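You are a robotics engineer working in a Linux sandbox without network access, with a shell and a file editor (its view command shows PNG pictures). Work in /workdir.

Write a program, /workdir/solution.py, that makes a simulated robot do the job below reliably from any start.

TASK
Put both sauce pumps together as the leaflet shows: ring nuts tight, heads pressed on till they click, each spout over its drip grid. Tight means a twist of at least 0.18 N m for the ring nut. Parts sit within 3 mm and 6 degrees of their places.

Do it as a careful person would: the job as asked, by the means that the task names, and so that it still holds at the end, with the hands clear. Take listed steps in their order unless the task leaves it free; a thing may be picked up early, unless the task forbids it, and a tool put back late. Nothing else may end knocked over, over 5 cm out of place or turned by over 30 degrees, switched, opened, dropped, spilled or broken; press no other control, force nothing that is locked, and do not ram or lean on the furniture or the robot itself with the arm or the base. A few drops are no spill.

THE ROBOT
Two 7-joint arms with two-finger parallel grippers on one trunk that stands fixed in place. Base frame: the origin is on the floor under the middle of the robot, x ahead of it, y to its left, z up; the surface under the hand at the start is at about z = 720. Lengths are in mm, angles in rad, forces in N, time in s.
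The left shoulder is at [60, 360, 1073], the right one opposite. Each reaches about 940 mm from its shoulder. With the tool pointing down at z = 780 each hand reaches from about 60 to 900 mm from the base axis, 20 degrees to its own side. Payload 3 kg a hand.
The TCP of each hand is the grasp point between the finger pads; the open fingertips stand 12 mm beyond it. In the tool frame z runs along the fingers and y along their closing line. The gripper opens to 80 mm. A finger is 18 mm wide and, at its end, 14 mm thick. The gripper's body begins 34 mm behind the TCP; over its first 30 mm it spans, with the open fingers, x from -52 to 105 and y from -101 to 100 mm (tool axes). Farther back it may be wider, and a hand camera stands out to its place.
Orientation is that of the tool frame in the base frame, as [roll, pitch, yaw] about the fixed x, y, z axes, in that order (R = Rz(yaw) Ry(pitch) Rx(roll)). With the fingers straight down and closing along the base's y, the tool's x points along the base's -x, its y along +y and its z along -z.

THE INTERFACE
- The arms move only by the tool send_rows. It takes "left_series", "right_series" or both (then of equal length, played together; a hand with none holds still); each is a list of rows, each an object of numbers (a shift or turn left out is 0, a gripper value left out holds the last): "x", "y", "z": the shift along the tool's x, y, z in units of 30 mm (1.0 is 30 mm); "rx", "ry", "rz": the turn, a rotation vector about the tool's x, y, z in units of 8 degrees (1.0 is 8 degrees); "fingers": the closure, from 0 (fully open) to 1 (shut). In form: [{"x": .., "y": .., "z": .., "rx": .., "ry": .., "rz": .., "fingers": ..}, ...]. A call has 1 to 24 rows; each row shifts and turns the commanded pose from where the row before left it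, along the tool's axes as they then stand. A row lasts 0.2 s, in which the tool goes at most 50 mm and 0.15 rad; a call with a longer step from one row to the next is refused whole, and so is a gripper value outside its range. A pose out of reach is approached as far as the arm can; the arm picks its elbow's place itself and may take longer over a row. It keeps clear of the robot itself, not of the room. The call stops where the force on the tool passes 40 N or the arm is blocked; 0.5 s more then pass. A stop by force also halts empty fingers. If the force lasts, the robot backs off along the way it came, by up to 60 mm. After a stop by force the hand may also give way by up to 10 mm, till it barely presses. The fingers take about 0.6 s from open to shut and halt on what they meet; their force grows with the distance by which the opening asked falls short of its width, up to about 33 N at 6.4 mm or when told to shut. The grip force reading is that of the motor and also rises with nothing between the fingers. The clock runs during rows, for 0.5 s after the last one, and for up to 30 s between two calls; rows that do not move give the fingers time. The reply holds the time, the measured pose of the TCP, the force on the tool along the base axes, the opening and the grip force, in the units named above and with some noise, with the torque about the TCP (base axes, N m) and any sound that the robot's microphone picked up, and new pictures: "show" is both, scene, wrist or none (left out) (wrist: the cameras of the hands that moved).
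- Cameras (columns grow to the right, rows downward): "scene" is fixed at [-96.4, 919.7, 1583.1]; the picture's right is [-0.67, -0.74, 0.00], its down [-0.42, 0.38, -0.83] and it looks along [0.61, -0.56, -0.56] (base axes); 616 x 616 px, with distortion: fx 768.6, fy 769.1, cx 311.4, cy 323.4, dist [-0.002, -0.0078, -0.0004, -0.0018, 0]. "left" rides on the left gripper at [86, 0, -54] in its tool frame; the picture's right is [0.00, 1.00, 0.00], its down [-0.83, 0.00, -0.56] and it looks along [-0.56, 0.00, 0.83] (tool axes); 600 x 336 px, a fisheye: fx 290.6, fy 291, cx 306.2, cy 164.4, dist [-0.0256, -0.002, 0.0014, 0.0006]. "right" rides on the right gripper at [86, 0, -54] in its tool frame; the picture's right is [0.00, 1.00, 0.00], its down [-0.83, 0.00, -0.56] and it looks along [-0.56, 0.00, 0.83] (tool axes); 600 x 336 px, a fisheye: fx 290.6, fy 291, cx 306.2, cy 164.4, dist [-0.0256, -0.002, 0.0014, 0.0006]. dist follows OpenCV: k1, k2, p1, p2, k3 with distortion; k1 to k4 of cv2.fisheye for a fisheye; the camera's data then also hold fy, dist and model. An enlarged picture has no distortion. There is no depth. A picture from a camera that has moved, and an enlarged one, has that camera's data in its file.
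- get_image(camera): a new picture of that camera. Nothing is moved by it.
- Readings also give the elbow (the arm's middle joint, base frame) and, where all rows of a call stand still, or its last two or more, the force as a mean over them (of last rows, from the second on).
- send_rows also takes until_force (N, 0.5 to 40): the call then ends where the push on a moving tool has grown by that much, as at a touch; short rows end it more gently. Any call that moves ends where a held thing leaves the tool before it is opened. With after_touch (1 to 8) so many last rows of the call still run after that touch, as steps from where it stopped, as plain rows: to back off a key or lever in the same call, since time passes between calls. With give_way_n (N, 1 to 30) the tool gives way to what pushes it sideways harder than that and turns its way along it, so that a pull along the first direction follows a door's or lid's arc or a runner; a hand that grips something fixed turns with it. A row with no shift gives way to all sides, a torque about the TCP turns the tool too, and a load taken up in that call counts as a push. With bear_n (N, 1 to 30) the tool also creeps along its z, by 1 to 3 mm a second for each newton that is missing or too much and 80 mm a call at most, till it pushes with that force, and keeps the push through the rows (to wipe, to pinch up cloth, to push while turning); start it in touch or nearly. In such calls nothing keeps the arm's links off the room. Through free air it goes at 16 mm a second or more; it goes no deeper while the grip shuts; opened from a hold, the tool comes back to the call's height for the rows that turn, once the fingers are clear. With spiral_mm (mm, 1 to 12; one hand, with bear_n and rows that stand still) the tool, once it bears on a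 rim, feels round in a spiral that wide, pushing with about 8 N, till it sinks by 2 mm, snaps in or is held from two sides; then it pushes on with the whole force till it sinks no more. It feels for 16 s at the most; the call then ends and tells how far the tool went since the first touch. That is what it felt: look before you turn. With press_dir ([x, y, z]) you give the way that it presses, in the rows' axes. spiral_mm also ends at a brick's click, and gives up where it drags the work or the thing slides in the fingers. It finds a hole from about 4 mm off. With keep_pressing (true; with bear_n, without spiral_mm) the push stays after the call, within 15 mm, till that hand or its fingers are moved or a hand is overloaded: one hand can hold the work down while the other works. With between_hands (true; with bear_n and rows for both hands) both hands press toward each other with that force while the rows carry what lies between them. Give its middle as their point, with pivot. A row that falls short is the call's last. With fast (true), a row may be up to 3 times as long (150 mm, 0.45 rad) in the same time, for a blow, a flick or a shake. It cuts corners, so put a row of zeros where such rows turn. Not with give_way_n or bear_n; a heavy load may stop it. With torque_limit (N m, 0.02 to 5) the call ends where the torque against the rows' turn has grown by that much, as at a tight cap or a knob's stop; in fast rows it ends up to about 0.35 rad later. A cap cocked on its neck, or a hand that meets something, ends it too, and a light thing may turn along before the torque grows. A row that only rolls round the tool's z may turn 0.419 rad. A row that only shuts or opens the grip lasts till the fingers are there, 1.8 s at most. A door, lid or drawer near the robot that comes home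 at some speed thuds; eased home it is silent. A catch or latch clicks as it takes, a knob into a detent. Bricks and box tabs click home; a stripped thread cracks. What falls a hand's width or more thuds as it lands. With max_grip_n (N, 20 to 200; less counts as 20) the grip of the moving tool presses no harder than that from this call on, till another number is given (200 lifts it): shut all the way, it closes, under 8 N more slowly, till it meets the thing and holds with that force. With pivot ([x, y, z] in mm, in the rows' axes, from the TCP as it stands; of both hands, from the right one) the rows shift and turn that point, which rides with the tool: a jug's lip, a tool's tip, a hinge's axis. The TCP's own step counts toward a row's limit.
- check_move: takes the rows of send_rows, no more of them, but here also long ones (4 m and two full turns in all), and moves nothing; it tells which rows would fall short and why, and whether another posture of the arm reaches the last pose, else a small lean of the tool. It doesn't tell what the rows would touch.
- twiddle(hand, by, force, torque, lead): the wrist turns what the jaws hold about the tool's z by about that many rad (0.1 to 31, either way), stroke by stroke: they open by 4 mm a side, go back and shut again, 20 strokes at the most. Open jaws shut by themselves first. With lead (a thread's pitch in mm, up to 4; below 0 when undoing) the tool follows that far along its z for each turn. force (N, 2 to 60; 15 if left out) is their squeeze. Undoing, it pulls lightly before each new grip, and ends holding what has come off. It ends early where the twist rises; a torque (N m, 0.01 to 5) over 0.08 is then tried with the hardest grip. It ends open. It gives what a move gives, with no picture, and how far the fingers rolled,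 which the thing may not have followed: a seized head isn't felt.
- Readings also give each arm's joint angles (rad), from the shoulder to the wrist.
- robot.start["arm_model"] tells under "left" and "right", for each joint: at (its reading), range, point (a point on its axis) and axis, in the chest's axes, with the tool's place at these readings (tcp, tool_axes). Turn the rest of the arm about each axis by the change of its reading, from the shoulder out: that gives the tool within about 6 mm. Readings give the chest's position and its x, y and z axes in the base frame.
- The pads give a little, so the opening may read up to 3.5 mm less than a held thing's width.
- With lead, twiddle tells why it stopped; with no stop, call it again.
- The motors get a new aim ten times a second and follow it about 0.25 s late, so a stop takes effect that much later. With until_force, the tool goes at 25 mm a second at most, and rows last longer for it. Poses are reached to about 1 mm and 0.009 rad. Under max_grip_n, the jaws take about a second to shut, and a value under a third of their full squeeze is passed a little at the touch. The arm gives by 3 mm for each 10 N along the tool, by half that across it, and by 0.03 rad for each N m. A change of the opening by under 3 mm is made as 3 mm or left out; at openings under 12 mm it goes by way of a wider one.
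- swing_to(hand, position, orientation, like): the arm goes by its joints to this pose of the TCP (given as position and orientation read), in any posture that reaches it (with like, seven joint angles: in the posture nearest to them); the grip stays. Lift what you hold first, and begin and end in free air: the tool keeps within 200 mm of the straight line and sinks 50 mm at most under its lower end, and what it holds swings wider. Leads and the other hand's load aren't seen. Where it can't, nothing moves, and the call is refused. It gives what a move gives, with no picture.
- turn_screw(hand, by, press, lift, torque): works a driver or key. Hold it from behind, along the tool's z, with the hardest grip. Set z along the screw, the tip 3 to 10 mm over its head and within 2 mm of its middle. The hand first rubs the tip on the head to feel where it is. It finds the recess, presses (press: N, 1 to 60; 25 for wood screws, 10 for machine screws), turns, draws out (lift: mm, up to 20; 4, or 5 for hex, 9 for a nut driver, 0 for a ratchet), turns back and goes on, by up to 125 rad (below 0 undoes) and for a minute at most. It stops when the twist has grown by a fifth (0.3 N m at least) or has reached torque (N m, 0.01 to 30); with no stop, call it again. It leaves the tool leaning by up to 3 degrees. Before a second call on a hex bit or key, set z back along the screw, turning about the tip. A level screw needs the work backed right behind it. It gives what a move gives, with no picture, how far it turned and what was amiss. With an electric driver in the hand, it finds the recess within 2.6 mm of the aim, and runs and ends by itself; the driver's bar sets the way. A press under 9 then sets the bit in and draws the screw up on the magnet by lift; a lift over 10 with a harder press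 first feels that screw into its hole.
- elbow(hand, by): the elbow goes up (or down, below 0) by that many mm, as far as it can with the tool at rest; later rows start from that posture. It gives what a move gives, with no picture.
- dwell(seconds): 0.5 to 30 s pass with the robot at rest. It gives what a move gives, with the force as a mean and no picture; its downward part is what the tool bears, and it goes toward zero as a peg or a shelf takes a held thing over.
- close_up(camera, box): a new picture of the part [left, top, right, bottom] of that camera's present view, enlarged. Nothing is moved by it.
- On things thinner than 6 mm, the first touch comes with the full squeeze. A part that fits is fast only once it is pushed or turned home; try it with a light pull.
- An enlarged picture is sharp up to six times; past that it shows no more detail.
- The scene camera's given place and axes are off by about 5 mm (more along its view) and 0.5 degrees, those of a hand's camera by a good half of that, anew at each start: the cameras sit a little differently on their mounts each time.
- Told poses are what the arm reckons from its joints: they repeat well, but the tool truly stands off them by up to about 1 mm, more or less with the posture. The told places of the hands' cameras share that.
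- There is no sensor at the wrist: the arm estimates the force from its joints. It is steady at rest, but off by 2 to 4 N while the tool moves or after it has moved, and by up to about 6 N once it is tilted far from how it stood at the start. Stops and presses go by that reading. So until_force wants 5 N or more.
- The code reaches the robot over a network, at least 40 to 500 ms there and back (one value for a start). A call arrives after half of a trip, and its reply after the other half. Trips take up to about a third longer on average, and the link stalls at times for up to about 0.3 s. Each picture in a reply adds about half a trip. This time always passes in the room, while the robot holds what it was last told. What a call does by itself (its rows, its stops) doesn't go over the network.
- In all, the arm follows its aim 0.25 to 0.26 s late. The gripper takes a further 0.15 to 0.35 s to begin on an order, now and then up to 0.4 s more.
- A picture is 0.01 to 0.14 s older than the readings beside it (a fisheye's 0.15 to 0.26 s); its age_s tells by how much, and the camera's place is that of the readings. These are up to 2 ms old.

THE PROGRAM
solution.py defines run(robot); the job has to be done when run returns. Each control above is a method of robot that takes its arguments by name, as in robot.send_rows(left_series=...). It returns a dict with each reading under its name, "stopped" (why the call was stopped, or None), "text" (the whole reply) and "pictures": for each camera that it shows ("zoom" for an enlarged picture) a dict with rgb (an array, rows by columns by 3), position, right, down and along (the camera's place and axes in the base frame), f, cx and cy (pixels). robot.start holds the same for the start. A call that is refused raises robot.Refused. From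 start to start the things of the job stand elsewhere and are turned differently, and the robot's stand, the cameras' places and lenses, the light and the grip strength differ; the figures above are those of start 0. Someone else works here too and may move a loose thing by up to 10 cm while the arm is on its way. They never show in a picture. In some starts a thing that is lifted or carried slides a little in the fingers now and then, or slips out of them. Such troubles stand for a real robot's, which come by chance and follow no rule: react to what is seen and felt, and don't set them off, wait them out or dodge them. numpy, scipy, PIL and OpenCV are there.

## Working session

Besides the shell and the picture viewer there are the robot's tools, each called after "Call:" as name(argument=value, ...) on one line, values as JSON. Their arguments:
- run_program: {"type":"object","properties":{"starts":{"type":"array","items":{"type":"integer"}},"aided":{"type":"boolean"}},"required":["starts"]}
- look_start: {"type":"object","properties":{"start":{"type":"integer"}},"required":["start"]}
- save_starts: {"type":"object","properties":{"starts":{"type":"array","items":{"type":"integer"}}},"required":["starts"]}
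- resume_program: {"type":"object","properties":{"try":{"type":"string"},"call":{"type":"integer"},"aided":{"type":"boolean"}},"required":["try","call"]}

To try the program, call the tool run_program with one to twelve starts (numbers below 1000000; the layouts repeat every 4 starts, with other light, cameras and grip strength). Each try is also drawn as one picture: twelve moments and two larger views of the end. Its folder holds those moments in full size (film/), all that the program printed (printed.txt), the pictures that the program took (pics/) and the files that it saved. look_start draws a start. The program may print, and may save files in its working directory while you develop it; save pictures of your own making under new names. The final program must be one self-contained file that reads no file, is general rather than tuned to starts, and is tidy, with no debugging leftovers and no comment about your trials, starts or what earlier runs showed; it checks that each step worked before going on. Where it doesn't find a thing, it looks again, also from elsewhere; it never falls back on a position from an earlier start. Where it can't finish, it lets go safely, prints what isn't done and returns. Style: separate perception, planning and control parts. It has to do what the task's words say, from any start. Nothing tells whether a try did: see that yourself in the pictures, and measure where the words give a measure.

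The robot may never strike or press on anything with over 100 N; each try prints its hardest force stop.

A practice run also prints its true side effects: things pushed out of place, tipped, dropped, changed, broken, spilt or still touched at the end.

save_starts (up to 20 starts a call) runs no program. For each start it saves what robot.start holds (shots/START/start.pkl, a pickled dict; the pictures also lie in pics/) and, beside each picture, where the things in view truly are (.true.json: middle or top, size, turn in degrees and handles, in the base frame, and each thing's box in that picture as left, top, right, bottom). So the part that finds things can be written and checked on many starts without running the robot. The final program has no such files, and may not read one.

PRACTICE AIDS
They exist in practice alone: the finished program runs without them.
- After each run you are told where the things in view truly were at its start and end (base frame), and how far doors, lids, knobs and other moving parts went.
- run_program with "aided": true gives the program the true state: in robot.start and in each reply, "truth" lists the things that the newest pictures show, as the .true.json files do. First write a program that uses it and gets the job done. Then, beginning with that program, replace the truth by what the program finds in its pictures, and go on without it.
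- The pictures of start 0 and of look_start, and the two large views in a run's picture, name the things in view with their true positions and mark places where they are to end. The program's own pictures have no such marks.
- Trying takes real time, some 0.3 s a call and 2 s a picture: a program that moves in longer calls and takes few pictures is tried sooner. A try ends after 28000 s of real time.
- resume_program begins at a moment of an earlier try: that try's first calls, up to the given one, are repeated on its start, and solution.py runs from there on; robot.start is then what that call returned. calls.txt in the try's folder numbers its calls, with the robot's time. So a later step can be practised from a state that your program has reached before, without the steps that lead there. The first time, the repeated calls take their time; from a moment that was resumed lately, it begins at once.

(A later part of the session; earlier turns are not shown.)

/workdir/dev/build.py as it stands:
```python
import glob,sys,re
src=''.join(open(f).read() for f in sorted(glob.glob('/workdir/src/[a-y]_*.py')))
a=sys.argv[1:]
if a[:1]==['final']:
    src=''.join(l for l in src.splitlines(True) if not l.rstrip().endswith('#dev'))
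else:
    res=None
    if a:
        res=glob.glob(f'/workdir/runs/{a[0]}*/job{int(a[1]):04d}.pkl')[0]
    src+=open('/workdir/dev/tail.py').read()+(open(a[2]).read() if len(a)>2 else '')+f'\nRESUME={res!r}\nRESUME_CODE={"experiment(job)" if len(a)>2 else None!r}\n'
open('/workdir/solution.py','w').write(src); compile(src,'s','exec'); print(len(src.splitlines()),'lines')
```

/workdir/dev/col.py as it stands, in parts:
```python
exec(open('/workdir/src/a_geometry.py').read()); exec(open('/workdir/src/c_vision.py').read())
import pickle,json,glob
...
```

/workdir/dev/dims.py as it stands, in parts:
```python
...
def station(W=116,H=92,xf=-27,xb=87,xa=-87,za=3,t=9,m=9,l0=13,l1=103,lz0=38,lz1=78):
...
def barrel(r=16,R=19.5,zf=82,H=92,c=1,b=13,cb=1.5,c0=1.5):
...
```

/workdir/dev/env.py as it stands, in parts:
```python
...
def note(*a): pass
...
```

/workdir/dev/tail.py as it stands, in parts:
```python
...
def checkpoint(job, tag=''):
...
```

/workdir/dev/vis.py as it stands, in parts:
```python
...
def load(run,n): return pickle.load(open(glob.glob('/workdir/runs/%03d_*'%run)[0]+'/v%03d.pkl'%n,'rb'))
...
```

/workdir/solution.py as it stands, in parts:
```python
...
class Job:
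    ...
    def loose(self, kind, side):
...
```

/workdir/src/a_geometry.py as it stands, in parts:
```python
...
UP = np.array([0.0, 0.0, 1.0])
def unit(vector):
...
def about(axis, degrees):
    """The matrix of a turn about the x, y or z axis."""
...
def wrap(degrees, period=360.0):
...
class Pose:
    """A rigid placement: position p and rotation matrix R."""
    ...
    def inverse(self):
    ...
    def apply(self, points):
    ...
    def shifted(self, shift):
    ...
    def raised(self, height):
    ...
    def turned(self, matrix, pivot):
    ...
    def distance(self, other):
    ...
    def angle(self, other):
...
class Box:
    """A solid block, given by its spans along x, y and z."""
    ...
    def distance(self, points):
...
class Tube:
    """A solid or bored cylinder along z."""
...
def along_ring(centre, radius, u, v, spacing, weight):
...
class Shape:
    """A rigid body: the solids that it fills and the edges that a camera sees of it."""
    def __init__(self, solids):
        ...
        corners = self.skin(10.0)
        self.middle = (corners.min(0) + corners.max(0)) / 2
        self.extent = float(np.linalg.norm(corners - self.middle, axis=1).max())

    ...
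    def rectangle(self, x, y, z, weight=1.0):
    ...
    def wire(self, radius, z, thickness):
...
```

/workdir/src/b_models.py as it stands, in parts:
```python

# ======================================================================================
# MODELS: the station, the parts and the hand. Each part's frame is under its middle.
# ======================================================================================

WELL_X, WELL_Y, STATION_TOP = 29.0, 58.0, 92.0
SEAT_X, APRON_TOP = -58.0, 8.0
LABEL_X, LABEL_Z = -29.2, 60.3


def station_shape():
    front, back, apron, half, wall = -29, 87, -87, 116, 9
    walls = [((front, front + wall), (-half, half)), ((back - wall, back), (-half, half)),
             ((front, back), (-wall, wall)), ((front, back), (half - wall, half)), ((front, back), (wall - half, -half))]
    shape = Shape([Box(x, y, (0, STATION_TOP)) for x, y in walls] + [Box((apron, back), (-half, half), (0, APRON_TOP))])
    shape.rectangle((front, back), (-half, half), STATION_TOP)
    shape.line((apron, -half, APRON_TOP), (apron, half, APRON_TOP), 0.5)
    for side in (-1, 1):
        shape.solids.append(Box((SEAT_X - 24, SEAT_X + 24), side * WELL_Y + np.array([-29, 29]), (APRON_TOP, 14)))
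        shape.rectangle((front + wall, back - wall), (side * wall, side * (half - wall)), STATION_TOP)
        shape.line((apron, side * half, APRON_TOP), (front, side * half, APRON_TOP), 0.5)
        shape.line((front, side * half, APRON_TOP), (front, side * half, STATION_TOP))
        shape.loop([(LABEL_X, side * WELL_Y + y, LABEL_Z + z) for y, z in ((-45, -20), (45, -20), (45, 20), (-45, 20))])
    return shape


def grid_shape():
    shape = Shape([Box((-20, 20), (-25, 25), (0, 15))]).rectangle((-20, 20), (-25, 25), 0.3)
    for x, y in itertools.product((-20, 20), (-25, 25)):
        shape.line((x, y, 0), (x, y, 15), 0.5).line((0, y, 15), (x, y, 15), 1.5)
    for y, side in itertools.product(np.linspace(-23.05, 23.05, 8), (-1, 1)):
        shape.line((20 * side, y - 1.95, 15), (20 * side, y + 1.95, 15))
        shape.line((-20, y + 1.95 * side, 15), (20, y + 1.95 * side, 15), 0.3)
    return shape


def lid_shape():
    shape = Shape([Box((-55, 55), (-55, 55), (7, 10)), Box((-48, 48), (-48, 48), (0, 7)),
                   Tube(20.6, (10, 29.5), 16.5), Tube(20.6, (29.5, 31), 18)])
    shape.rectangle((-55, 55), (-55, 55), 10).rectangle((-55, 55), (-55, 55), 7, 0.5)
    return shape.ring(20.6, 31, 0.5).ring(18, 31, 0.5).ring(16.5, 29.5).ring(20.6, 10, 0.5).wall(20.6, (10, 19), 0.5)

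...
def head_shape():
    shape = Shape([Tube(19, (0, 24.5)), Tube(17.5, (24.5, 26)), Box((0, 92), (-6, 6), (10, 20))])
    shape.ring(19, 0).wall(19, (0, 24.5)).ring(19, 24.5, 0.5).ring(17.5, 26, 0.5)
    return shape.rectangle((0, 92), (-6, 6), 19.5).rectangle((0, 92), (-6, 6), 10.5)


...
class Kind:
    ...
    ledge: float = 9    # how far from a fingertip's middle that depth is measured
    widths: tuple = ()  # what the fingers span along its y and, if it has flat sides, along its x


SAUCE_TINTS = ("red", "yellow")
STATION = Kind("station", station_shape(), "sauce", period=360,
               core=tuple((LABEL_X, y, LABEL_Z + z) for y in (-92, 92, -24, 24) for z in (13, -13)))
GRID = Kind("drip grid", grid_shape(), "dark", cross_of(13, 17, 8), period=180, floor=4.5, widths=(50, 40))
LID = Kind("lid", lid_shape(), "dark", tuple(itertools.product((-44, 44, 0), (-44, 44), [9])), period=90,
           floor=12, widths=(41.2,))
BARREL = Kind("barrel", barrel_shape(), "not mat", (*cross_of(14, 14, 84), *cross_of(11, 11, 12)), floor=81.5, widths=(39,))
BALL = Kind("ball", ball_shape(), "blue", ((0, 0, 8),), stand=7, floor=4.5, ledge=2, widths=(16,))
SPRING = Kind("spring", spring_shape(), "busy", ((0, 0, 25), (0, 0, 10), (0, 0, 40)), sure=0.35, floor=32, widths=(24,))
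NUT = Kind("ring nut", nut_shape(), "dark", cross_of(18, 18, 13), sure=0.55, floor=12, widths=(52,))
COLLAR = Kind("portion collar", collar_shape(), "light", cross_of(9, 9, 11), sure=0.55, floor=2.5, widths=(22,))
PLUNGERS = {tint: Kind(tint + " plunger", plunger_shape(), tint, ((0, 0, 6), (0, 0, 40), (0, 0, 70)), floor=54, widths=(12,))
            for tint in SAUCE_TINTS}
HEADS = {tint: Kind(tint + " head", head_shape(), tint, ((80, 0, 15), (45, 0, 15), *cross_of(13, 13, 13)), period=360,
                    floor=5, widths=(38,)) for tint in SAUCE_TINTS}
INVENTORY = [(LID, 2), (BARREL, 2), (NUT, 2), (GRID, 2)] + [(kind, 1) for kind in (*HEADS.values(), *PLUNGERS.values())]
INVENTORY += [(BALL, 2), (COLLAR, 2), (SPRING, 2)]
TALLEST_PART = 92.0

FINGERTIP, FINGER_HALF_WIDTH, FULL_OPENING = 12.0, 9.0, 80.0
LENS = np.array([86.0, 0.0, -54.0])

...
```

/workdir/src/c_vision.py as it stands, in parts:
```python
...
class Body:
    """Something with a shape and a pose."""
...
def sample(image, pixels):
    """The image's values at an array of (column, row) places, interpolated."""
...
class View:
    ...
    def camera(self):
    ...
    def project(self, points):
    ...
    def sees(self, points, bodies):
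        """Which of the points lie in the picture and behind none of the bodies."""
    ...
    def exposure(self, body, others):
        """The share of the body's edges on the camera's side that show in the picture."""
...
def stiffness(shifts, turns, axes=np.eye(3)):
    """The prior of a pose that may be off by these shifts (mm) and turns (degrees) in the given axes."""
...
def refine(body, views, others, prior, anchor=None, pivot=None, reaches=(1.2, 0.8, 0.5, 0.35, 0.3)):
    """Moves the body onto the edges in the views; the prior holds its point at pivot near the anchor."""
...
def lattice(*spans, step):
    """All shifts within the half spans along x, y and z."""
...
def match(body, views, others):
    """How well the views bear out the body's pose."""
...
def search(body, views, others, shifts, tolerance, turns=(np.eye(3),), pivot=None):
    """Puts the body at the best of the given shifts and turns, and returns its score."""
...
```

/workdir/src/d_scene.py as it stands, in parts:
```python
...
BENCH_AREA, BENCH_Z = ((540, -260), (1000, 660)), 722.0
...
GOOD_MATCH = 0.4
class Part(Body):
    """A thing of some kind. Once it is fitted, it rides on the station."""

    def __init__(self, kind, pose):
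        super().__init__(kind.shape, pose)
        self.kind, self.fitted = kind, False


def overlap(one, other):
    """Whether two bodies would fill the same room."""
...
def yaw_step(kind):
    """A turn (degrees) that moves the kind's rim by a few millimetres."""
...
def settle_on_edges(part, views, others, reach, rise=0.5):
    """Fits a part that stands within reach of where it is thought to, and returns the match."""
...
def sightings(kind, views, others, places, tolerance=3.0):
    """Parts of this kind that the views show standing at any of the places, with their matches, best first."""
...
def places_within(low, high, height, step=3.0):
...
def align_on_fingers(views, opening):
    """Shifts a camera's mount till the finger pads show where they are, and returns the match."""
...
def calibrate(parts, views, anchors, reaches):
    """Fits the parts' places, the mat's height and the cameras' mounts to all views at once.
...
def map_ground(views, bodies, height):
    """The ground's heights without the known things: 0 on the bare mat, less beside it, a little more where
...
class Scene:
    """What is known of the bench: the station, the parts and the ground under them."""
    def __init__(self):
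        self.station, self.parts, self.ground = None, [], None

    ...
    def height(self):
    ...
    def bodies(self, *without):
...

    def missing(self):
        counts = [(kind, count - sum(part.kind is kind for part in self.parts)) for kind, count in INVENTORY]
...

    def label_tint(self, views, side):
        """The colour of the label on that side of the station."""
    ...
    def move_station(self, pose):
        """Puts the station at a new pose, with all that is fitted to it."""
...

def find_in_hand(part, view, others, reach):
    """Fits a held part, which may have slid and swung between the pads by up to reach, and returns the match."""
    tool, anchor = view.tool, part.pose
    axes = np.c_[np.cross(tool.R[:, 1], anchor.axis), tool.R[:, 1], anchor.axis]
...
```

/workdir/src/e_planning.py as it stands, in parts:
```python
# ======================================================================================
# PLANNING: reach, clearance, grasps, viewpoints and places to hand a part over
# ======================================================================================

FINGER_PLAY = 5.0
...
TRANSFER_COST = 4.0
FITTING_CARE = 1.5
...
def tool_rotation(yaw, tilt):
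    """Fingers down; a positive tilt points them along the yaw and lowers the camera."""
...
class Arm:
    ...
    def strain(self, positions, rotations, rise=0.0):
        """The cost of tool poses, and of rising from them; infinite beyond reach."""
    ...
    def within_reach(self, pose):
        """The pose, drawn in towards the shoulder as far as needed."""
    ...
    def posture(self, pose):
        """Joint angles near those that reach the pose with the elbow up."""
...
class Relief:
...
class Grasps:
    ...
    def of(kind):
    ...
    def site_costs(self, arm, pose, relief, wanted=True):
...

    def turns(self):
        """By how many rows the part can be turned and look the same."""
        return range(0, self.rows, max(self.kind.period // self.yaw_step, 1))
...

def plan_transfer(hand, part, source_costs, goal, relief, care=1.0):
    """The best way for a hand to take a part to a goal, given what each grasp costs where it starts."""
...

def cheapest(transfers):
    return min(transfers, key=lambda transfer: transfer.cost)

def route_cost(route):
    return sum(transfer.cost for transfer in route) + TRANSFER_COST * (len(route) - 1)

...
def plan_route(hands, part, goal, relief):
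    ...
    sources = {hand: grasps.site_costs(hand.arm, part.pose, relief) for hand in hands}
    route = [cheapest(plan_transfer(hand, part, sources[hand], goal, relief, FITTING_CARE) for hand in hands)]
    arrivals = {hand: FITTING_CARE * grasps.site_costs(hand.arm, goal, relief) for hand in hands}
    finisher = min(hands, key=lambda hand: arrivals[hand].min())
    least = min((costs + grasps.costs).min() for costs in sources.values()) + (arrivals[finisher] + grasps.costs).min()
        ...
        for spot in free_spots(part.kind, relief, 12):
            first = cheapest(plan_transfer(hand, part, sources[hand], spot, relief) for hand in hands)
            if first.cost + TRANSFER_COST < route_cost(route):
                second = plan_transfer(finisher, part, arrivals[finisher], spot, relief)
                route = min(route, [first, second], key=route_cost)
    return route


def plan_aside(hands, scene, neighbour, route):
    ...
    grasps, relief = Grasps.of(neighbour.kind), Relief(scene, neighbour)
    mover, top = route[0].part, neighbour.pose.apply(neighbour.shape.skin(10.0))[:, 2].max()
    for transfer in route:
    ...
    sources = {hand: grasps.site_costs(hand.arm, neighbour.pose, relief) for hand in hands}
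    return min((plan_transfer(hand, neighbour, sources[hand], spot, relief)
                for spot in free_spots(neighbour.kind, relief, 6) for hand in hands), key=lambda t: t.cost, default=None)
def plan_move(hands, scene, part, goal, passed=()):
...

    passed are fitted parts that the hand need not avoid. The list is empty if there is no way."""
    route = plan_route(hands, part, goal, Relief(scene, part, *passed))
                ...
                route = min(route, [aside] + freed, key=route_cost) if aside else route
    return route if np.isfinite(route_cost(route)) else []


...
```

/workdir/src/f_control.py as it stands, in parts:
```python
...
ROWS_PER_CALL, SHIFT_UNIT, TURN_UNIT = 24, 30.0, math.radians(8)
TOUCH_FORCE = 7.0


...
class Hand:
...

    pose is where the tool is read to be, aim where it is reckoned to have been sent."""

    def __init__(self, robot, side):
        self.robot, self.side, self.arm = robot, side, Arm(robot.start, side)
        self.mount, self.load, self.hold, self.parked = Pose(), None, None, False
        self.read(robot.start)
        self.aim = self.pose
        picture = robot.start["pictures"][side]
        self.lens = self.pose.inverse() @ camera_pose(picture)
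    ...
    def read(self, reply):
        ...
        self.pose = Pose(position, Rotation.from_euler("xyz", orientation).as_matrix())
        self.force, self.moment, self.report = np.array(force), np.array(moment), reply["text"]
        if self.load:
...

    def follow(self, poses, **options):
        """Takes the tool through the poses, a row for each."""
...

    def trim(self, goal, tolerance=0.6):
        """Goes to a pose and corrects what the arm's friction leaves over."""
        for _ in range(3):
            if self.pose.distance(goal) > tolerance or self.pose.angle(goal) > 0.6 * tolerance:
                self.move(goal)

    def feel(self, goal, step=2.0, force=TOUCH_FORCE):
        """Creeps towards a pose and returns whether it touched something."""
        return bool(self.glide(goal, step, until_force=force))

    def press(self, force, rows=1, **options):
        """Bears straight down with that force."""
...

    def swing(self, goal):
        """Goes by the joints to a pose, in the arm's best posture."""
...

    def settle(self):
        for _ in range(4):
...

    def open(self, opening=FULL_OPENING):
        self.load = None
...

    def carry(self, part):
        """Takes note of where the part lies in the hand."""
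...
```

View /workdir/dev/m.png

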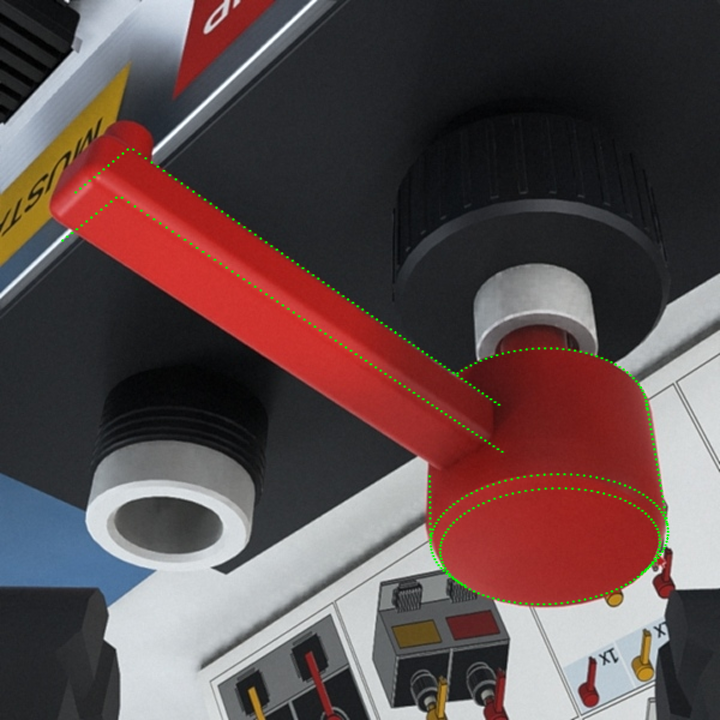

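```bash
cd /workdir && cp -r src src_v1 && python3 - <<'EOF'
import re
def sub(f,a,b,n=1):
    s=open(f).read(); assert s.count(a)>=1,(f,a); open(f,'w').write(s.replace(a,b) if n==0 else s.replace(a,b,n))
# models
f='src/b_models.py'
sub(f,'''    widths: tuple = ()  # what the fingers span along its y and, if it has flat sides, along its x
''','''    widths: tuple = ()  # what the fingers span along its y and, if it has flat sides, along its x
    stroke: int = 0     # the turn (degrees) by which a hand screws it down at a time
''')
sub(f,'sure=0.55, floor=12, widths=(52,))','sure=0.55, floor=15, widths=(52,), stroke=80)')
sub(f,'Box((0, 92), (-6, 6), (10, 20))])','Box((0, 94), (-6, 6), (10, 20))])')
sub(f,'return shape.rectangle((0, 92), (-6, 6), 19.5).rectangle((0, 92), (-6, 6), 10.5)','return shape.rectangle((0, 94), (-6, 6), 19.5).rectangle((0, 94), (-6, 6), 10.5)')
sub(f,'''TALLEST_PART = 92.0
''','''TALLEST_PART = 92.0
TOP_COIL = Shape([Tube(10.1, (47, 50), 10)]).wire(11, 48.7, 1.9)
THREAD_PITCH = 3.0
''')
sub('src/a_geometry.py','''        self.middle = (corners.min(0) + corners.max(0)) / 2
''','''        self.middle, self.height = (corners.min(0) + corners.max(0)) / 2, float(corners[:, 2].max())
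''')
# scene
f='src/d_scene.py'
sub(f,'''    """A thing of some kind. Once it is fitted, it rides on the station."""

    def __init__(self, kind, pose):
        super().__init__(kind.shape, pose)
        self.kind, self.fitted = kind, False
''','''    """A thing of some kind. Once it is fitted, it has a seat in the station's frame and rides on the station."""

    def __init__(self, kind, pose):
        super().__init__(kind.shape, pose)
        self.kind, self.seat = kind, np.zeros(3) if kind is STATION else None

    @property
    def fitted(self):
        return self.seat is not None

    def outline(self, low=-np.inf):
        """Points of the room on the part, from a height of its own upwards."""
        skin = self.shape.skin(5.0)
        return self.pose.apply(skin[skin[:, 2] >= low])
''')
s=open(f).read()
i=s.index('    def missing(self):'); j=s.index('    def label_tint(')
s=s[:i]+'''    def loose(self, kind):
        return [part for part in self.parts if part.kind is kind and not part.fitted]

    def missing(self):
        """The kinds of which not all are known, with how many."""
        counts = [(kind, count - sum(part.kind is kind for part in self.parts)) for kind, count in INVENTORY]
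        return [(kind, count) for kind, count in counts if count > 0]

    def forget(self, part):
        """Takes note that a part has gone from its place."""
        self.parts.remove(part)
        self.last_seen = np.append(part.pose.p[:2], self.height)

    def add_missing(self, views, low, high):
        """Adds whatever is still missing and shows in the views between two corners of the bench."""
        for _ in range(2):
            for kind, count in self.missing():
                for score, part in sightings(kind, views, self.bodies(), places_within(low, high, self.height + kind.stand)):
                    note("sighting", part, views[-1], self.bodies(), part.pose, score) if self.last_seen is not None else 0  #dev
                    if count and score > kind.sure and not any(overlap(part, other) for other in self.bodies()):
                        self.parts.append(part)
                        count -= 1

    def discover(self, views, anchors):
        """Finds the station and the parts in views of the whole bench, and calibrates the cameras on them."""
        if self.station is None:
            found = sightings(STATION, views, [], places_within(*BENCH_AREA, BENCH_Z, 6.0), 5.0)
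            if not found or found[0][0] < GOOD_MATCH:
                return
            self.station = found[0][1]
            calibrate([self.station], views, anchors, (4, 3, 2, 1.5, 1))
            self.ground = map_ground(views, self.bodies(), self.height)
        self.add_missing(views, *self.area)
        calibrate(self.bodies(), views, anchors, (1.5, 1, 0.8))
        self.ground = map_ground(views, self.bodies(), self.height)

'''+s[j:]
s=s.replace("self.station, self.parts, self.ground = None, [], None","self.station, self.parts, self.ground, self.last_seen = None, [], None, None")
s=s.replace('''

def find_in_hand(''','''

# ======================================================================================
# PERCEPTION 3: close looks at parts in the hand and on the station
# ======================================================================================


def find_in_hand(''')
s+='''

def refit(part, view, scene, reach):
    """The pose at which a view shows the station or a part fitted to it, within reach of the known one, and the match."""
    probe, others = Body(part.shape, part.pose), scene.bodies(part)
    if reach > 2 and part.kind is not STATION:
        search(probe, [view], others, lattice(reach, reach, 0, step=0.8), 0.8)
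    anchor = Pose(np.append(probe.pose.p[:2], scene.height + part.seat[2]), probe.pose.R)
    prior = stiffness((reach / 2, reach / 2, 0.7), (0.02, 0.02, 60 / part.shape.extent if part.kind.period else 0.02))
    refine(probe, [view], others, prior, anchor, reaches=(2, 1.2, 0.8, 0.5, 0.35) if part.kind is STATION else (0.8, 0.5, 0.35, 0.3))
    return probe.pose, match(probe, [view], others)


def find_near(part, place, view, others):
    """Fits a part that may be a centimetre off its place and askew, and returns the match."""
    part.pose, top = place, place.apply(part.shape.height * UP)
    for reach, step in ((8, 1.6), (1.2, 0.6)):
        shares = np.arange(-3, 4) * step / 3 if part.kind.period else [0]
        search(part, [view], others, lattice(reach, reach, reach, step=step), step,
               [about("z", share * yaw_step(part.kind)) for share in shares])
    refine(part, [view], others, stiffness((3, 3, 3), (2, 2, 5 if part.kind.period else 0.02)), place, top)
    return match(part, [view], others)


def sits_at(part, place, view):
    """Whether a part is at its place; a view tells less along its line of sight than across it."""
    top = part.shape.height * UP
    offset, sight = part.pose.apply(top) - place.apply(top), unit(part.middle - view.camera.p)
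    along = offset @ sight
    note("offset", offset.round(1), "across %.1f along %.1f angle %.1f" % (np.linalg.norm(offset - along * sight), along, part.pose.angle(place)))  #dev
    return np.linalg.norm(offset - along * sight) < 2.5 and abs(along) < 6 and part.pose.angle(place) < 4


def holds_ball(barrel, view):
    """Whether the ball's blue shines on the wall of the barrel's bore."""

    def blueness(radius, height):
        points = barrel.pose.apply(along_ring(height * UP, radius, *np.eye(3)[:2], 1.0, 1)[:, :3])
        colours = sample(view.rgb, view.project(points[view.sees(points, [barrel])])).sum(0, dtype=float) + 1
        return colours[2] / colours[0]

    note("blueness %.2f" % (blueness(12.6, 40) / blueness(16.5, 92)))  #dev
    return blueness(12.6, 40) > 1.15 * blueness(16.5, 92)


def holds_spring(barrel, place, view):
    """Whether the spring's top coil shows in the barrel's bore."""
    note("coil %.2f" % search(Body(TOP_COIL, place), [view], [barrel], lattice(1, 1, 6, step=0.5), 0.3))  #dev
    return search(Body(TOP_COIL, place), [view], [barrel], lattice(1, 1, 6, step=0.5), 0.3) > 0.55
'''
open(f,'w').write(s)

# planning
f='src/e_planning.py'
s=open(f).read()
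s=s.replace('''    def turns(self):
        """By how many''','''    def fitting_costs(self, arm, pose, relief):
        """The cost of each grasp with the part at its goal, over the whole stroke if it is screwed down there."""
        costs = FITTING_CARE * self.site_costs(arm, pose, relief).reshape(self.rows, -1)
        return np.max([np.roll(costs, turn, 0) for turn in range(self.kind.stroke // self.yaw_step + 1)], axis=0).ravel()

    def turns(self):
        """By how many''')
i=s.index('def plan_transfer('); j=s.index('def cheapest(')
s=s[:i]+'''def plan_transfer(hand, part, source_costs, goal, goal_costs):
    """The best way for a hand to take a part to a goal, given what each grasp costs at either end."""
    grasps = Grasps.of(part.kind)
    goal_costs, turns = grasps.best_turn(goal_costs)
    costs = source_costs + goal_costs + grasps.costs
    best = int(costs.argmin())
    return Transfer(costs[best], hand, part, grasps.pose(best), grasps.widths[best], goal @ Pose(R=about("z", turns[best])))


def plan_to_spot(hand, part, costs, spot, relief):
    """The best transfer between a spot on the mat and a place where the grasps have these costs."""
    grasps = Grasps.of(part.kind)
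    wanted = np.isfinite(grasps.best_turn(costs)[0])
    return plan_transfer(hand, part, costs, spot, grasps.site_costs(hand.arm, spot, relief, wanted))


'''+s[j:]
s=s.replace('''    route = [cheapest(plan_transfer(hand, part, sources[hand], goal, relief, FITTING_CARE) for hand in hands)]
    arrivals = {hand: FITTING_CARE * grasps.site_costs(hand.arm, goal, relief) for hand in hands}
''','''    arrivals = {hand: grasps.fitting_costs(hand.arm, goal, relief) for hand in hands}
    route = [cheapest(plan_transfer(hand, part, sources[hand], goal, arrivals[hand]) for hand in hands)]
''')
s=s.replace("cheapest(plan_transfer(hand, part, sources[hand], spot, relief) for hand in hands)","cheapest(plan_to_spot(hand, part, sources[hand], spot, relief) for hand in hands)")
s=s.replace("second = plan_transfer(finisher,","second = plan_to_spot(finisher,")
s=s.replace("return min((plan_transfer(hand, neighbour,","return min((plan_to_spot(hand, neighbour,")
s=s.replace("mover, top = route[0].part, neighbour.pose.apply(neighbour.shape.skin(10.0))[:, 2].max()","mover, top = route[0].part, neighbour.outline()[:, 2].max()")
s=s.replace('''def route_cost(route):
    return sum(transfer.cost for transfer in route) + TRANSFER_COST * (len(route) - 1)''','''def route_cost(route):
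    return sum(transfer.cost for transfer in route) + TRANSFER_COST * (len(route) - 1)''')
s=s.replace('''passed are fitted parts that the hand need not avoid. The list is empty if there is no way."""''','''passed are fitted parts that the hand need not avoid. The cost is infinite if there is no way."""''')
s=s.replace("    return route if np.isfinite(route_cost(route)) else []\n","    return route\n")
s=s.replace('''# PLANNING: reach, clearance, grasps, viewpoints and places to hand a part over
# ======================================================================================
''','''# PLANNING 2: reach, clearance, grasps, viewpoints and places to hand a part over
# ======================================================================================
''')
head='''

# ======================================================================================
# PLANNING 1: the leaflet
# ======================================================================================


@dataclass(eq=False)
class Step:
    """A step of the leaflet. Its heights are those of the part's foot above the station's."""

    name: str
    kinds: dict          # the kind of part for each sauce
    guide: str           # what the part is lined up on
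    datum: str           # what its place is checked against
    mouth: float         # where it begins to go in or on
    stop: float          # how far the hand takes it down
    rest: float          # where it ends
    lands: bool = True   # whether it is felt to land at the stop; if not, it is let fall from there
    x: float = WELL_X


def either(kind):
    return dict.fromkeys(SAUCE_TINTS, kind)


LEAFLET = [Step("drip grid", either(GRID), "station", "station", 15, 11, 8, lands=False, x=SEAT_X),
           Step("lid", either(LID), "station", "station", 92, 85, 85),
           Step("barrel", either(BARREL), "lid", "lid", 116, 36, 36),
           Step("ball", either(BALL), "barrel", "barrel", 128, 128, 38, lands=False),
           Step("spring", either(SPRING), "barrel", "barrel", 128, 99, 43, lands=False),
           Step("plunger", PLUNGERS, "barrel", "barrel", 128, 96, 93, lands=False),
           Step("ring nut", either(NUT), "plunger", "lid", 171, 114, 106.5),
           Step("collar", either(COLLAR), "plunger", "ring nut", 171, 132.5, 132.5),
           Step("head", HEADS, "plunger", "ring nut", 171, 163.5, 157.5)]


class Pump:
    """One side of the station, with the colour of its sauce and the parts fitted there so far."""

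    def __init__(self, station, side, tint):
        self.side, self.tint, self.parts = side, tint, {"station": station}

    def seat(self, step, height):
        return np.array([step.x, self.side * WELL_Y, height])

    def pose(self, step, height, base):
        """The pose of a step's part at a height, facing the station's front, reckoned from a part that is fitted."""
        turn = base.pose.R if base.kind is STATION else self.parts["station"].pose.R
        return Pose(base.pose.p + turn @ (self.seat(step, height) - base.seat), turn @ about("z", 180))
'''
open(f,'w').write(head+s)

# control
f='src/f_control.py'
s=open(f).read()
s=s.replace('''TOUCH_FORCE = 7.0
''','''TOUCH_FORCE, FULL_GRIP = 7.0, 200
''')
s=s.replace('''    pose is where the tool is read to be, aim where it is reckoned to have been sent."""''','''    pose is where the tool is read to be, aim where it is reckoned to have been sent; gape is how far the
    fingers were last opened, grip how far apart they were when they last shut."""''')
s=s.replace('''        self.mount, self.load, self.hold, self.parked = Pose(), None, None, False
        self.read(robot.start)
        self.aim = self.pose
''','''        self.mount, self.load, self.hold, self.parked, self.clicked = Pose(), None, None, False, False
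        self.read(robot.start)
        self.aim, self.gape, self.grip = self.pose, FULL_OPENING, 0.0
''')
i=s.index("        self.force, self.moment, self.report"); j=s.index("    def follow(")
s=s[:i]+'''        self.force, self.moment = np.array(force), np.array(moment)
        self.clicked |= any(sound in reply["text"].partition("heard")[2] for sound in ("snap", "click"))
        if self.load:
            self.load.pose = self.pose @ self.hold

    @property
    def slipped(self):
        """Whether the load has left the fingers."""
        return self.load is not None and self.opening < self.grip - 4

    def order(self, control, **arguments):
        """Calls one of the robot's motions and returns why it was stopped, if it was."""
        try:
            reply = control(**arguments)
        except self.robot.Refused as refusal:
            raise Setback(f"the {self.side} arm refused a move: {refusal}") from refusal
        had_slipped = self.slipped
        self.read(reply)
        if self.slipped and not had_slipped:
            self.aim = self.pose
            raise Setback(f"the {self.load.kind.name} slipped out of the fingers")
        return reply["stopped"]

    def send(self, rows, **options):
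        return self.order(self.robot.send_rows, **{self.side + "_series": rows}, **options)

'''+s[j:]
i=s.index("    def trim("); j=s.index("    def feel(")
s=s[:i]+'''    def trim(self, goal, tolerance=0.6):
        """Goes to a pose and corrects what the arm's friction leaves over, unless the tool bears on something."""
        free = self.force
        for _ in range(3):
            off = self.pose.distance(goal) > tolerance or self.pose.angle(goal) > 0.6 * tolerance
            if off and np.linalg.norm(self.force - free) < TOUCH_FORCE:
                self.move(goal)
        if self.pose.distance(goal) > 4 or self.pose.angle(goal) > 3:
            raise Setback(f"the {self.side} hand does not get where it is sent")

'''+s[j:]
i=s.index("    def swing("); j=s.index("    def settle(")
s=s[:i]+'''    def orbit(self, start, end, centre, **options):
        """Goes from one pose to another along a screw about the upright through centre."""
        turn, rise = wrap(end.yaw - start.yaw), end.p[2] - start.p[2]
        shares = np.linspace(0, 1, math.ceil(abs(turn) / 6) + 1)[1:]
        return self.follow([start.turned(about("z", share * turn), centre).raised(share * rise) for share in shares], **options)

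    def swing(self, goal):
        """Goes by the joints to a pose, in the arm's best posture."""
        self.parked = False
        stopped = self.order(self.robot.swing_to, hand=self.side, position=goal.p.tolist(), like=self.arm.posture(goal),
                             orientation=Rotation.from_matrix(goal.R).as_euler("xyz").tolist())
        self.aim = self.pose if stopped else goal
        if stopped:
            raise Setback(f"the {self.side} hand met something on its way")

'''+s[j:]
i=s.index("    def open("); j=s.index("    def carry(")
s=s[:i]+'''    def open(self, gape):
        self.load, self.gape = None, min(gape, FULL_OPENING)
        if abs(self.opening - self.gape) > 1.5:
            self.send([{"fingers": 1 - self.gape / FULL_OPENING}])

    def shut(self, width, force=FULL_GRIP):
        """Grips something of that width."""
        self.send([{"fingers": 1.0}], max_grip_n=force)
        self.grip = self.opening
        if abs(self.grip - width + 1) > 3.5:
            raise Setback(f"the {self.side} fingers shut to {self.grip:.0f} mm on a part of {width:.0f} mm")

'''+s[j:]
open(f,'w').write(s)
EOF
cat > src/g_bench.py <<'EOF'


# ======================================================================================
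# CONTROL 2: looking at, taking and bringing things
# ======================================================================================

REST_PLACE = np.array([430.0, 450.0, 1060.0])
SURVEY = {"right": [((740, -100, 730), 400, 0, -10), ((770, 90, 750), 400, 30, 12), ((740, -60, 730), 400, -25, 5)],
          "left": [((730, 30, 740), 400, -20, 0), ((780, 190, 770), 350, 35, 18), ((760, 190, 750), 380, 0, -14),
                   ((780, 220, 770), 350, -45, 8), ((750, 470, 730), 400, 0, -10), ((750, 470, 730), 400, 28, 8)]}
SURVEY_TURNS = (0, 30, -30)


class Bench:
    """Both hands at work on the scene. way_back is the transfer that would undo the last pick."""

    def __init__(self, robot):
        self.hands, self.scene, self.way_back = [Hand(robot, "right"), Hand(robot, "left")], Scene(), None

    def go(self, hand, goal):
        """Takes a hand to a pose, over whatever stands between."""
        if self.scene.ground is None:
            return hand.swing(goal)
        way, hand.parked = plan_way(hand.arm, Relief(self.scene, hand.load), hand.pose, goal, hand.outline()), False
        if way:
            if hand.pose.distance(way[0]) > 3:
                hand.move(way[0])
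            hand.swing(way[1])
        if hand.pose.distance(goal) > 3 or not way:
            hand.move(goal)

    def park(self, hand):
        if not hand.parked:
            self.go(hand, Pose(REST_PLACE * [1, hand.arm.sign, 1], tool_rotation(0, 0)))
            hand.parked = True

    def travel(self, hand, goal):
        """Takes a hand to a pose with the other one out of the way."""
        self.park(self.hands[hand is self.hands[0]])
        self.go(hand, goal)

    def look_at(self, hand, point, like=None, **wishes):
        """Brings a hand to where its camera sees the point."""
        pose = plan_look(hand.arm, point, Relief(self.scene, hand.load), hand.pose.R if like is None else like, **wishes)
        if pose is None:
            raise Setback(f"the {hand.side} camera has no way to look at a part")
        self.travel(hand, pose)

    def look_round(self, hand, turn):
        """Views of the hand's share of the bench, from a series of poses turned by so many degrees."""
        views = []
        for point, span, yaw, tilt in SURVEY[hand.side]:
            attitude = tool_rotation(yaw + turn, tilt)
            self.travel(hand, Pose(point - attitude @ (LENS + span * hand.lens.axis), attitude))
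            views.append(hand.photograph())
        return views

    def survey(self):
        """Looks the bench over with both cameras till everything is found, and returns the last views."""
        for turn in SURVEY_TURNS:
            views = []
            for hand in self.hands:
                own = self.look_round(hand, turn)
                if not turn:
                    align_on_fingers(own, hand.opening)
                views += own
            self.scene.discover(views, [(hand.mount, Pose(hand.mount.p)) for hand in self.hands])
            note("survey", self.scene.missing(), self.scene.height)  #dev
            if not self.scene.missing():
                break
        return views

    def seek(self):
        """Looks for what is missing: from several sides where it was last seen, then over the whole bench."""
        scene, near, views = self.scene, self.scene.last_seen, []
        if near is not None:
            hand = min(self.hands, key=lambda hand: hand.arm.strain(near + 200 * UP, tool_rotation(0, 0)) + 9 * hand.parked)
            while scene.missing() and len(views) < 4:
                self.look_at(hand, near, span=340, avoid=[unit(near - view.camera.p) for view in views])
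                views.append(hand.photograph())
                scene.add_missing(views, near[:2] - 130, near[:2] + 130)
        for turn in SURVEY_TURNS:
            if scene.missing():
                scene.add_missing([view for hand in self.hands for view in self.look_round(hand, turn)], *scene.area)

    def confirm(self, part, view, reach):
        """Corrects a standing part's pose from a view, if it is within reach of where it is thought to be."""
        before = part.pose
        score = settle_on_edges(part, [view], self.scene.bodies(), reach)
        note("confirm", part, view, self.scene.bodies(), before, score)  #dev
        if score < part.kind.sure - 0.1:
            self.scene.forget(part)
            raise Setback(f"the {part.kind.name} is not where it was")

    def take(self, transfer):
        """Picks a part up."""
        hand, part = transfer.hand, transfer.part
        self.look_at(hand, part.middle, (part.pose @ transfer.grasp).R, span=240)
        self.confirm(part, hand.photograph(), 5)
        hand.open(transfer.width + 2 * FINGER_PLAY)
        rise = part.shape.height - part.kind.floor + 20
        self.travel(hand, (part.pose @ transfer.grasp).raised(rise))
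        self.confirm(part, hand.photograph(part.outline()), 3)
        grasp = part.pose @ transfer.grasp
        hand.trim(grasp.raised(rise - 10), 1.0)
        if hand.feel(grasp, 4.0):
            self.scene.forget(part)
            raise Setback(f"the fingers met something beside the {part.kind.name}")
        hand.trim(grasp, 0.8)
        hand.shut(transfer.width)
        hand.carry(part)
        hand.hold, self.way_back = hand.hold.shifted([0, -hand.hold.p[1], 0]), transfer._replace(goal=part.pose)
        hand.move(hand.pose.raised(30))

    def check_load(self, hand, view, reach):
        """Corrects where the load lies in the hand, if the view shows enough of it."""
        part = hand.load
        if view.exposure(part, self.scene.bodies()) > 0.3:
            before = part.pose  #dev
            score = find_in_hand(part, view, self.scene.bodies(), reach)
            note("in hand", part, view, self.scene.bodies(), before, score)  #dev
            hand.carry(part)

    def let_go(self, hand, part):
        """Opens the fingers a little and draws them up clear of the part."""
        hand.open(hand.gape)
        hand.move(hand.pose.raised(part.shape.height - part.kind.floor + 25))

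    def set_down(self, transfer):
        """Stands the load where the transfer ends."""
        hand, part = transfer.hand, transfer.part
        self.travel(hand, hand.holding(transfer.goal.raised(25)))
        self.check_load(hand, hand.photograph(part.outline()), 9)
        hand.trim(hand.holding(transfer.goal.raised(6)), 0.7)
        hand.feel(hand.holding(transfer.goal.raised(-4)), 1.0)
        part.pose = transfer.goal
        self.let_go(hand, part)
        part.pose = transfer.goal
        self.confirm(part, hand.photograph(part.outline()), 5)

    def fetch(self, kind, goal, passed):
        """Takes up a part of that kind in a way that suits the goal, and returns that transfer."""
        for _ in range(5):
            routes = [plan_move(self.hands, self.scene, part, goal, passed) for part in self.scene.loose(kind)]
            if not routes:
                raise Setback(f"no {kind.name} is to be seen")
            route = min(routes, key=route_cost)
            note("route", route)  #dev
            if not np.isfinite(route_cost(route)):
                break
            self.take(route[0])
            if len(route) == 1:
                return route[0]
            self.set_down(route[0])
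        raise Setback(f"there is no way to bring the {kind.name} to its place")

    def free_hands(self):
        """Draws the hands up out of the work and puts back what they hold."""
        for hand in self.hands:
            if hand.slipped:
                self.scene.forget(hand.load)
            if hand.slipped or not hand.load:
                hand.open(hand.gape)
            rise = min(Relief(self.scene, hand.load).top + 10 - hand.pose.apply(hand.outline())[:, 2].min(), 100)
            if rise > 0:
                hand.move(hand.arm.within_reach(hand.pose.raised(rise)))
            if hand.load:
                self.set_down(self.way_back)
EOF
cat > src/h_job.py <<'EOF'


# ======================================================================================
# CONTROL 3: fitting a part
# ======================================================================================

CLUTCH_GRIP, TIGHT_TORQUE, MOST_TORQUE = 20, 0.24, 0.6
MOST_STROKES = 20


class Fitting:
    """One step of the leaflet on one pump, from fetching the part to checking its place."""

    def __init__(self, bench, pump, step):
        self.bench, self.scene, self.pump, self.step = bench, bench.scene, pump, step
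        self.guide = pump.parts[step.guide]
        self.hand = self.part = self.width = self.spin = self.landing = None

    def carry_out(self):
        if self.step.name in self.pump.parts:
            self.take_hold_again()
        else:
            self.fetch()
            self.line_up()
            self.insert()
        self.fasten()
        self.bench.let_go(self.hand, self.part)
        self.check()

    def place(self, height, base):
        return self.pump.pose(self.step, height, base) @ self.spin

    def over(self, height):
        """The tool's pose that has the load on its way in, at that height."""
        return self.hand.holding(self.place(height, self.guide))

    def fetch(self):
        goal = self.pump.pose(self.step, self.step.stop, self.guide)
        passed = [self.guide] if self.step.guide == "plunger" else []
        transfer = self.bench.fetch(self.step.kinds[self.pump.tint], goal, passed)
        self.hand, self.part, self.width = transfer.hand, transfer.part, transfer.width
        self.spin = goal.inverse() @ transfer.goal

    def see_guide(self, view, reach):
        """Corrects the guide's pose from a view, and returns whether that shows it."""
        pose, score = refit(self.guide, view, self.scene, reach)
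        note("guide", Part(self.guide.kind, pose), view, self.scene.bodies(self.guide), self.guide.pose, score)  #dev
        if score > GOOD_MATCH and self.guide is self.scene.station:
            self.scene.move_station(pose)
        elif score > GOOD_MATCH:
            self.guide.pose = pose
        return score > GOOD_MATCH

    def line_up(self):
        """Brings the part over its way in, seeing both in the same pictures from ever nearer."""
        hand, mouth = self.hand, self.step.mouth
        self.bench.travel(hand, self.over(mouth + 70))
        view = hand.photograph()
        self.bench.check_load(hand, view, 9)
        if not self.see_guide(view, 4):
            raise Setback(f"the {self.guide.kind.name} does not show where it should")
        for gap in (38, 8):
            hand.trim(self.over(mouth + gap), 1.2)
            both = np.vstack([self.part.outline(), self.guide.outline(self.guide.shape.height - 30)])
            view = hand.photograph(None if self.guide is self.scene.station else both)
            self.bench.check_load(hand, view, 6)
            self.see_guide(view, 2)
        hand.trim(self.over(mouth + 3))

    def lower(self):
        """Lowers the part, slowly where it may touch, and returns whether it got to its stop."""
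        hand, step = self.hand, self.step
        legs = [(step.mouth - 6, 1.0), (step.stop + 5, 3.0)] if step.mouth - step.stop > 12 else []
        legs.append((step.stop - 5 * step.lands, 1.0))
        touched = any(hand.feel(self.over(height), pace) for height, pace in legs if self.over(height).p[2] < hand.pose.p[2])
        short = hand.pose.p[2] - self.over(step.stop).p[2]
        note("lowered", step.name, touched, "short %.1f" % short, hand.force)  #dev
        return short < 3.5 if step.lands else short < 1 or not touched

    def insert(self):
        """Takes the part down to its stop, feeling round for the way in if it catches."""
        if not self.lower():
            self.hand.press(8, spiral_mm=3)
            self.guide.pose = self.guide.pose.shifted((self.hand.pose.p - self.over(0).p) * [1, 1, 0])
            if not self.lower():
                raise Setback(f"the {self.part.kind.name} does not go to its place")
        self.landing, self.hand.load = self.hand.pose, None
        self.part.pose, self.part.seat = self.place(self.step.rest, self.guide), self.pump.seat(self.step, self.step.rest)
        self.pump.parts[self.step.name] = self.part

    def take_hold_again(self):
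        """Grips the part once more as it was gripped when it landed."""
        self.hand.open(self.width + 2 * FINGER_PLAY)
        self.bench.travel(self.hand, self.landing.raised(50))
        self.hand.trim(self.landing.raised(35))
        if self.hand.feel(self.landing.raised(-2), 3.0):
            raise Setback(f"the fingers met something beside the {self.part.kind.name}")
        self.hand.shut(self.width)

    def fasten(self):
        if self.part.kind is NUT:
            self.screw_down()
        elif self.part.kind in HEADS.values():
            self.press_on()

    def screw_down(self):
        """Turns the nut down stroke by stroke; the light grip slips on it before the thread is strained."""
        hand, centre = self.hand, self.part.pose.p
        hand.press(5, rows=3)
        start = hand.pose
        for stroke in range(MOST_STROKES):
            end = start.turned(about("z", -NUT.stroke), centre).raised(-THREAD_PITCH * NUT.stroke / 360)
            stopped = hand.orbit(start, end, centre, torque_limit=MOST_TORQUE)
            note("stroke", stroke, hand.force, hand.moment, stopped)  #dev
            if stroke and (stopped or hand.moment[2] > 0.6 * TIGHT_TORQUE) and self.resists(centre):
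                return
            hand.open(hand.gape)
            start = self.landing.raised(-2)
            hand.orbit(start.turned(about("z", wrap(hand.pose.yaw - start.yaw)), centre), start, centre)
            hand.shut(self.width, CLUTCH_GRIP)
        raise Setback("the ring nut does not come tight")

    def resists(self, centre):
        """Whether the nut keeps up a tight twist while the hand turns on."""
        torques = []
        for _ in range(4):
            self.hand.move(self.hand.aim.turned(about("z", -2.5), centre))
            torques.append(self.hand.moment[2])
        note("torques", np.array(torques))  #dev
        return np.mean(torques[1:]) > TIGHT_TORQUE

    def press_on(self):
        """Turns the spout to the front and presses the head ever harder, till it clicks."""
        hand, error = self.hand, wrap(self.place(0, self.guide).yaw - self.part.pose.yaw)
        if abs(error) > 2:
            hand.move(hand.pose.turned(about("z", error), self.part.pose.p))
        hand.clicked = False
        for force in (12, 18, 24, 30, 30):
            if not hand.clicked:
                hand.press(force, rows=5)
        if not hand.clicked:
            hand.glide(hand.pose.raised(-10), 0.5)
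        note("clicked", hand.clicked, hand.pose.p[2] - self.landing.p[2])  #dev
        hand.press(3, rows=3)

    def shows_in_place(self, view):
        """Whether a view shows the part at its place, measured from the datum in the same picture."""
        part, known = self.part, self.pump.parts[self.step.datum]
        datum = Part(known.kind, known.pose)
        datum.seat, (datum.pose, score) = known.seat, refit(known, view, self.scene, 4)
        note("datum", datum, view, self.scene.bodies(known), known.pose, score)  #dev
        place = self.place(self.step.rest, datum if score > GOOD_MATCH else known)
        if part.kind is BALL:
            return score > GOOD_MATCH and holds_ball(datum, view)
        if part.kind is SPRING:
            return score > GOOD_MATCH and holds_spring(datum, place, view)
        self.seen = find_near(part, place, view, self.scene.bodies())
        note("review", part, view, self.scene.bodies(), place, self.seen)  #dev
        return self.seen > GOOD_MATCH and sits_at(part, place, view)

    def check(self):
        """Looks at the part, from several sides if need be. If it is amiss, the step is set up to be done again."""
        hand, part, datum, sights = self.hand, self.part, self.pump.parts[self.step.datum], []
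        place, inside, self.seen = self.place(self.step.rest, self.guide), part.kind in (BALL, SPRING), 0
        for span in (190, 150, 240):
            part.pose = place
            if inside:
                self.bench.look_at(hand, datum.pose.apply(80 * UP), slant=10 * (part.kind is SPRING), span=span - 40)
            else:
                self.bench.look_at(hand, part.middle, slant=45, span=span + 50 * (datum.kind is STATION), avoid=sights)
            shown = datum.outline(80) if inside else np.vstack([part.outline(), datum.outline(datum.shape.height - 30)])
            view = hand.photograph(None if datum.kind is STATION else shown)
            if self.shows_in_place(view):
                part.pose = place
                return
            sights.append(unit(part.middle - view.camera.p))
        if self.seen < GOOD_MATCH or self.step.stop == self.step.rest or not self.step.lands:
            del self.pump.parts[self.step.name]
            part.seat = None
        if self.seen < GOOD_MATCH:
            self.scene.forget(part)
        raise Setback(f"the {part.kind.name} is not seen at its place")


# ======================================================================================
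# THE JOB
# ======================================================================================

ATTEMPTS = 8


class Job:
    """The leaflet's steps in their order, each on both pumps."""

    def __init__(self, robot):
        self.bench, self.pumps, self.done = Bench(robot), [], 0

    def find_pumps(self):
        views, scene = self.bench.survey(), self.bench.scene
        if scene.station is None:
            raise Setback("the sauce station is nowhere to be seen")
        self.pumps = [Pump(scene.station, side, scene.label_tint(views, side)) for side in (1, -1)]

    def tasks(self):
        return [(step, pump) for step in LEAFLET for pump in self.pumps]

    def persist(self, fitting):
        """Carries a step out, taking it up anew after each setback."""
        for attempt in range(ATTEMPTS):
            try:
                if attempt:
                    self.bench.free_hands()
                    self.bench.seek()
                return fitting.carry_out()
            except Setback as setback:
                note("SETBACK", setback)  #dev
                print(f"{fitting.step.name} of the {fitting.pump.tint} pump: {setback}")
        raise Setback(f"the {fitting.step.name} could not be fitted")

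    def work(self):
        if not self.pumps:
            self.find_pumps()
        for step, pump in self.tasks()[self.done:]:
            checkpoint(self)  #dev
            self.persist(Fitting(self.bench, pump, step))
            self.done += 1
        checkpoint(self)  #dev

    def withdraw(self):
        """Lets go of everything and takes the hands clear."""
        if self.done < len(self.tasks()):
            self.bench.free_hands()
        for hand in self.bench.hands:
            self.bench.park(hand)


def run(robot):
    job = Job(robot)
    for phase in (job.work, job.withdraw):
        try:
            phase()
        except Setback as setback:
            print(f"Stopped: {setback}.")
    left = [f"{step.name} of the {pump.tint} pump" for step, pump in job.tasks()[job.done:]] if job.pumps else ["everything"]
    print("Not done: " + ", ".join(left) if left else "Both pumps are put together.")
EOF
python3 dev/build.py; cat dev/t7.py
```

```text
2019 lines
from env import *
class H:
    def __init__(s,st,side): s.arm=Arm(st,side); s.side=side
for L in [int(a) for a in sys.argv[1:]]:
    sc=layout(L); st=pickle.load(open(f'/workdir/shots/{L}/start.pkl','rb')); hands=[H(st,'left'),H(st,'right')]
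    steps=[(GRID,SEAT_X,11),(LID,29,85),(BARREL,29,36),(BALL,29,131),(SPRING,29,99),(PLUNGERS,29,96),(NUT,29,106),(COLLAR,29,132),(HEADS,29,155)]
    for K,x,z in steps[:5]:
        for side,tint in ((1,'red'),(-1,'yellow')):
            kind=K[tint] if isinstance(K,dict) else K
            goal=sc.station.pose@Pose((x,side*58,z),about('z',180 if K is HEADS else 0))
            part=max([p for p in sc.parts if p.kind is kind and not p.fitted],key=lambda p:side*p.pose.p[1])
            for n in range(4):
                t=time.time(); ex=[p for p in sc.parts if p.fitted and p.kind in PLUNGERS.values() and np.linalg.norm((p.pose.p-goal.p)[:2])<9]
                route=plan_move(hands,sc,part,goal,ex)
                if not route: print(L,kind.name,'NO PLAN'); break
                T=route[0]; fin=len(route)==1
                a,b=T.part.pose@T.grasp,T.goal@T.grasp
                tilt=np.degrees(np.arcsin(-T.grasp.R[2,0]))
                if not(fin and T.cost<2 and n==0): print(L,T.part.kind.name[-6:],T.hand.side[0],'c%.1f/%.1f'%(T.cost,route_cost(route)),'tilt %.0f off %.0f'%(tilt,np.linalg.norm(T.grasp.p[:2])),'yaw %.0f %.0f'%(wrap(a.yaw+180),wrap(b.yaw+180)),'slack %.0f %.0f'%tuple(T.hand.arm.slack(q.p,q.R) for q in (a,b)),'' if fin else 'SPOT %s'%T.goal.p[:2].round(),'%.1fs'%(time.time()-t))
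                T.part.pose=T.goal
                if fin: break
            part.pose=goal; part.fitted=True
            if K in(BALL,SPRING): part.pose=goal.raised(45-z)
```

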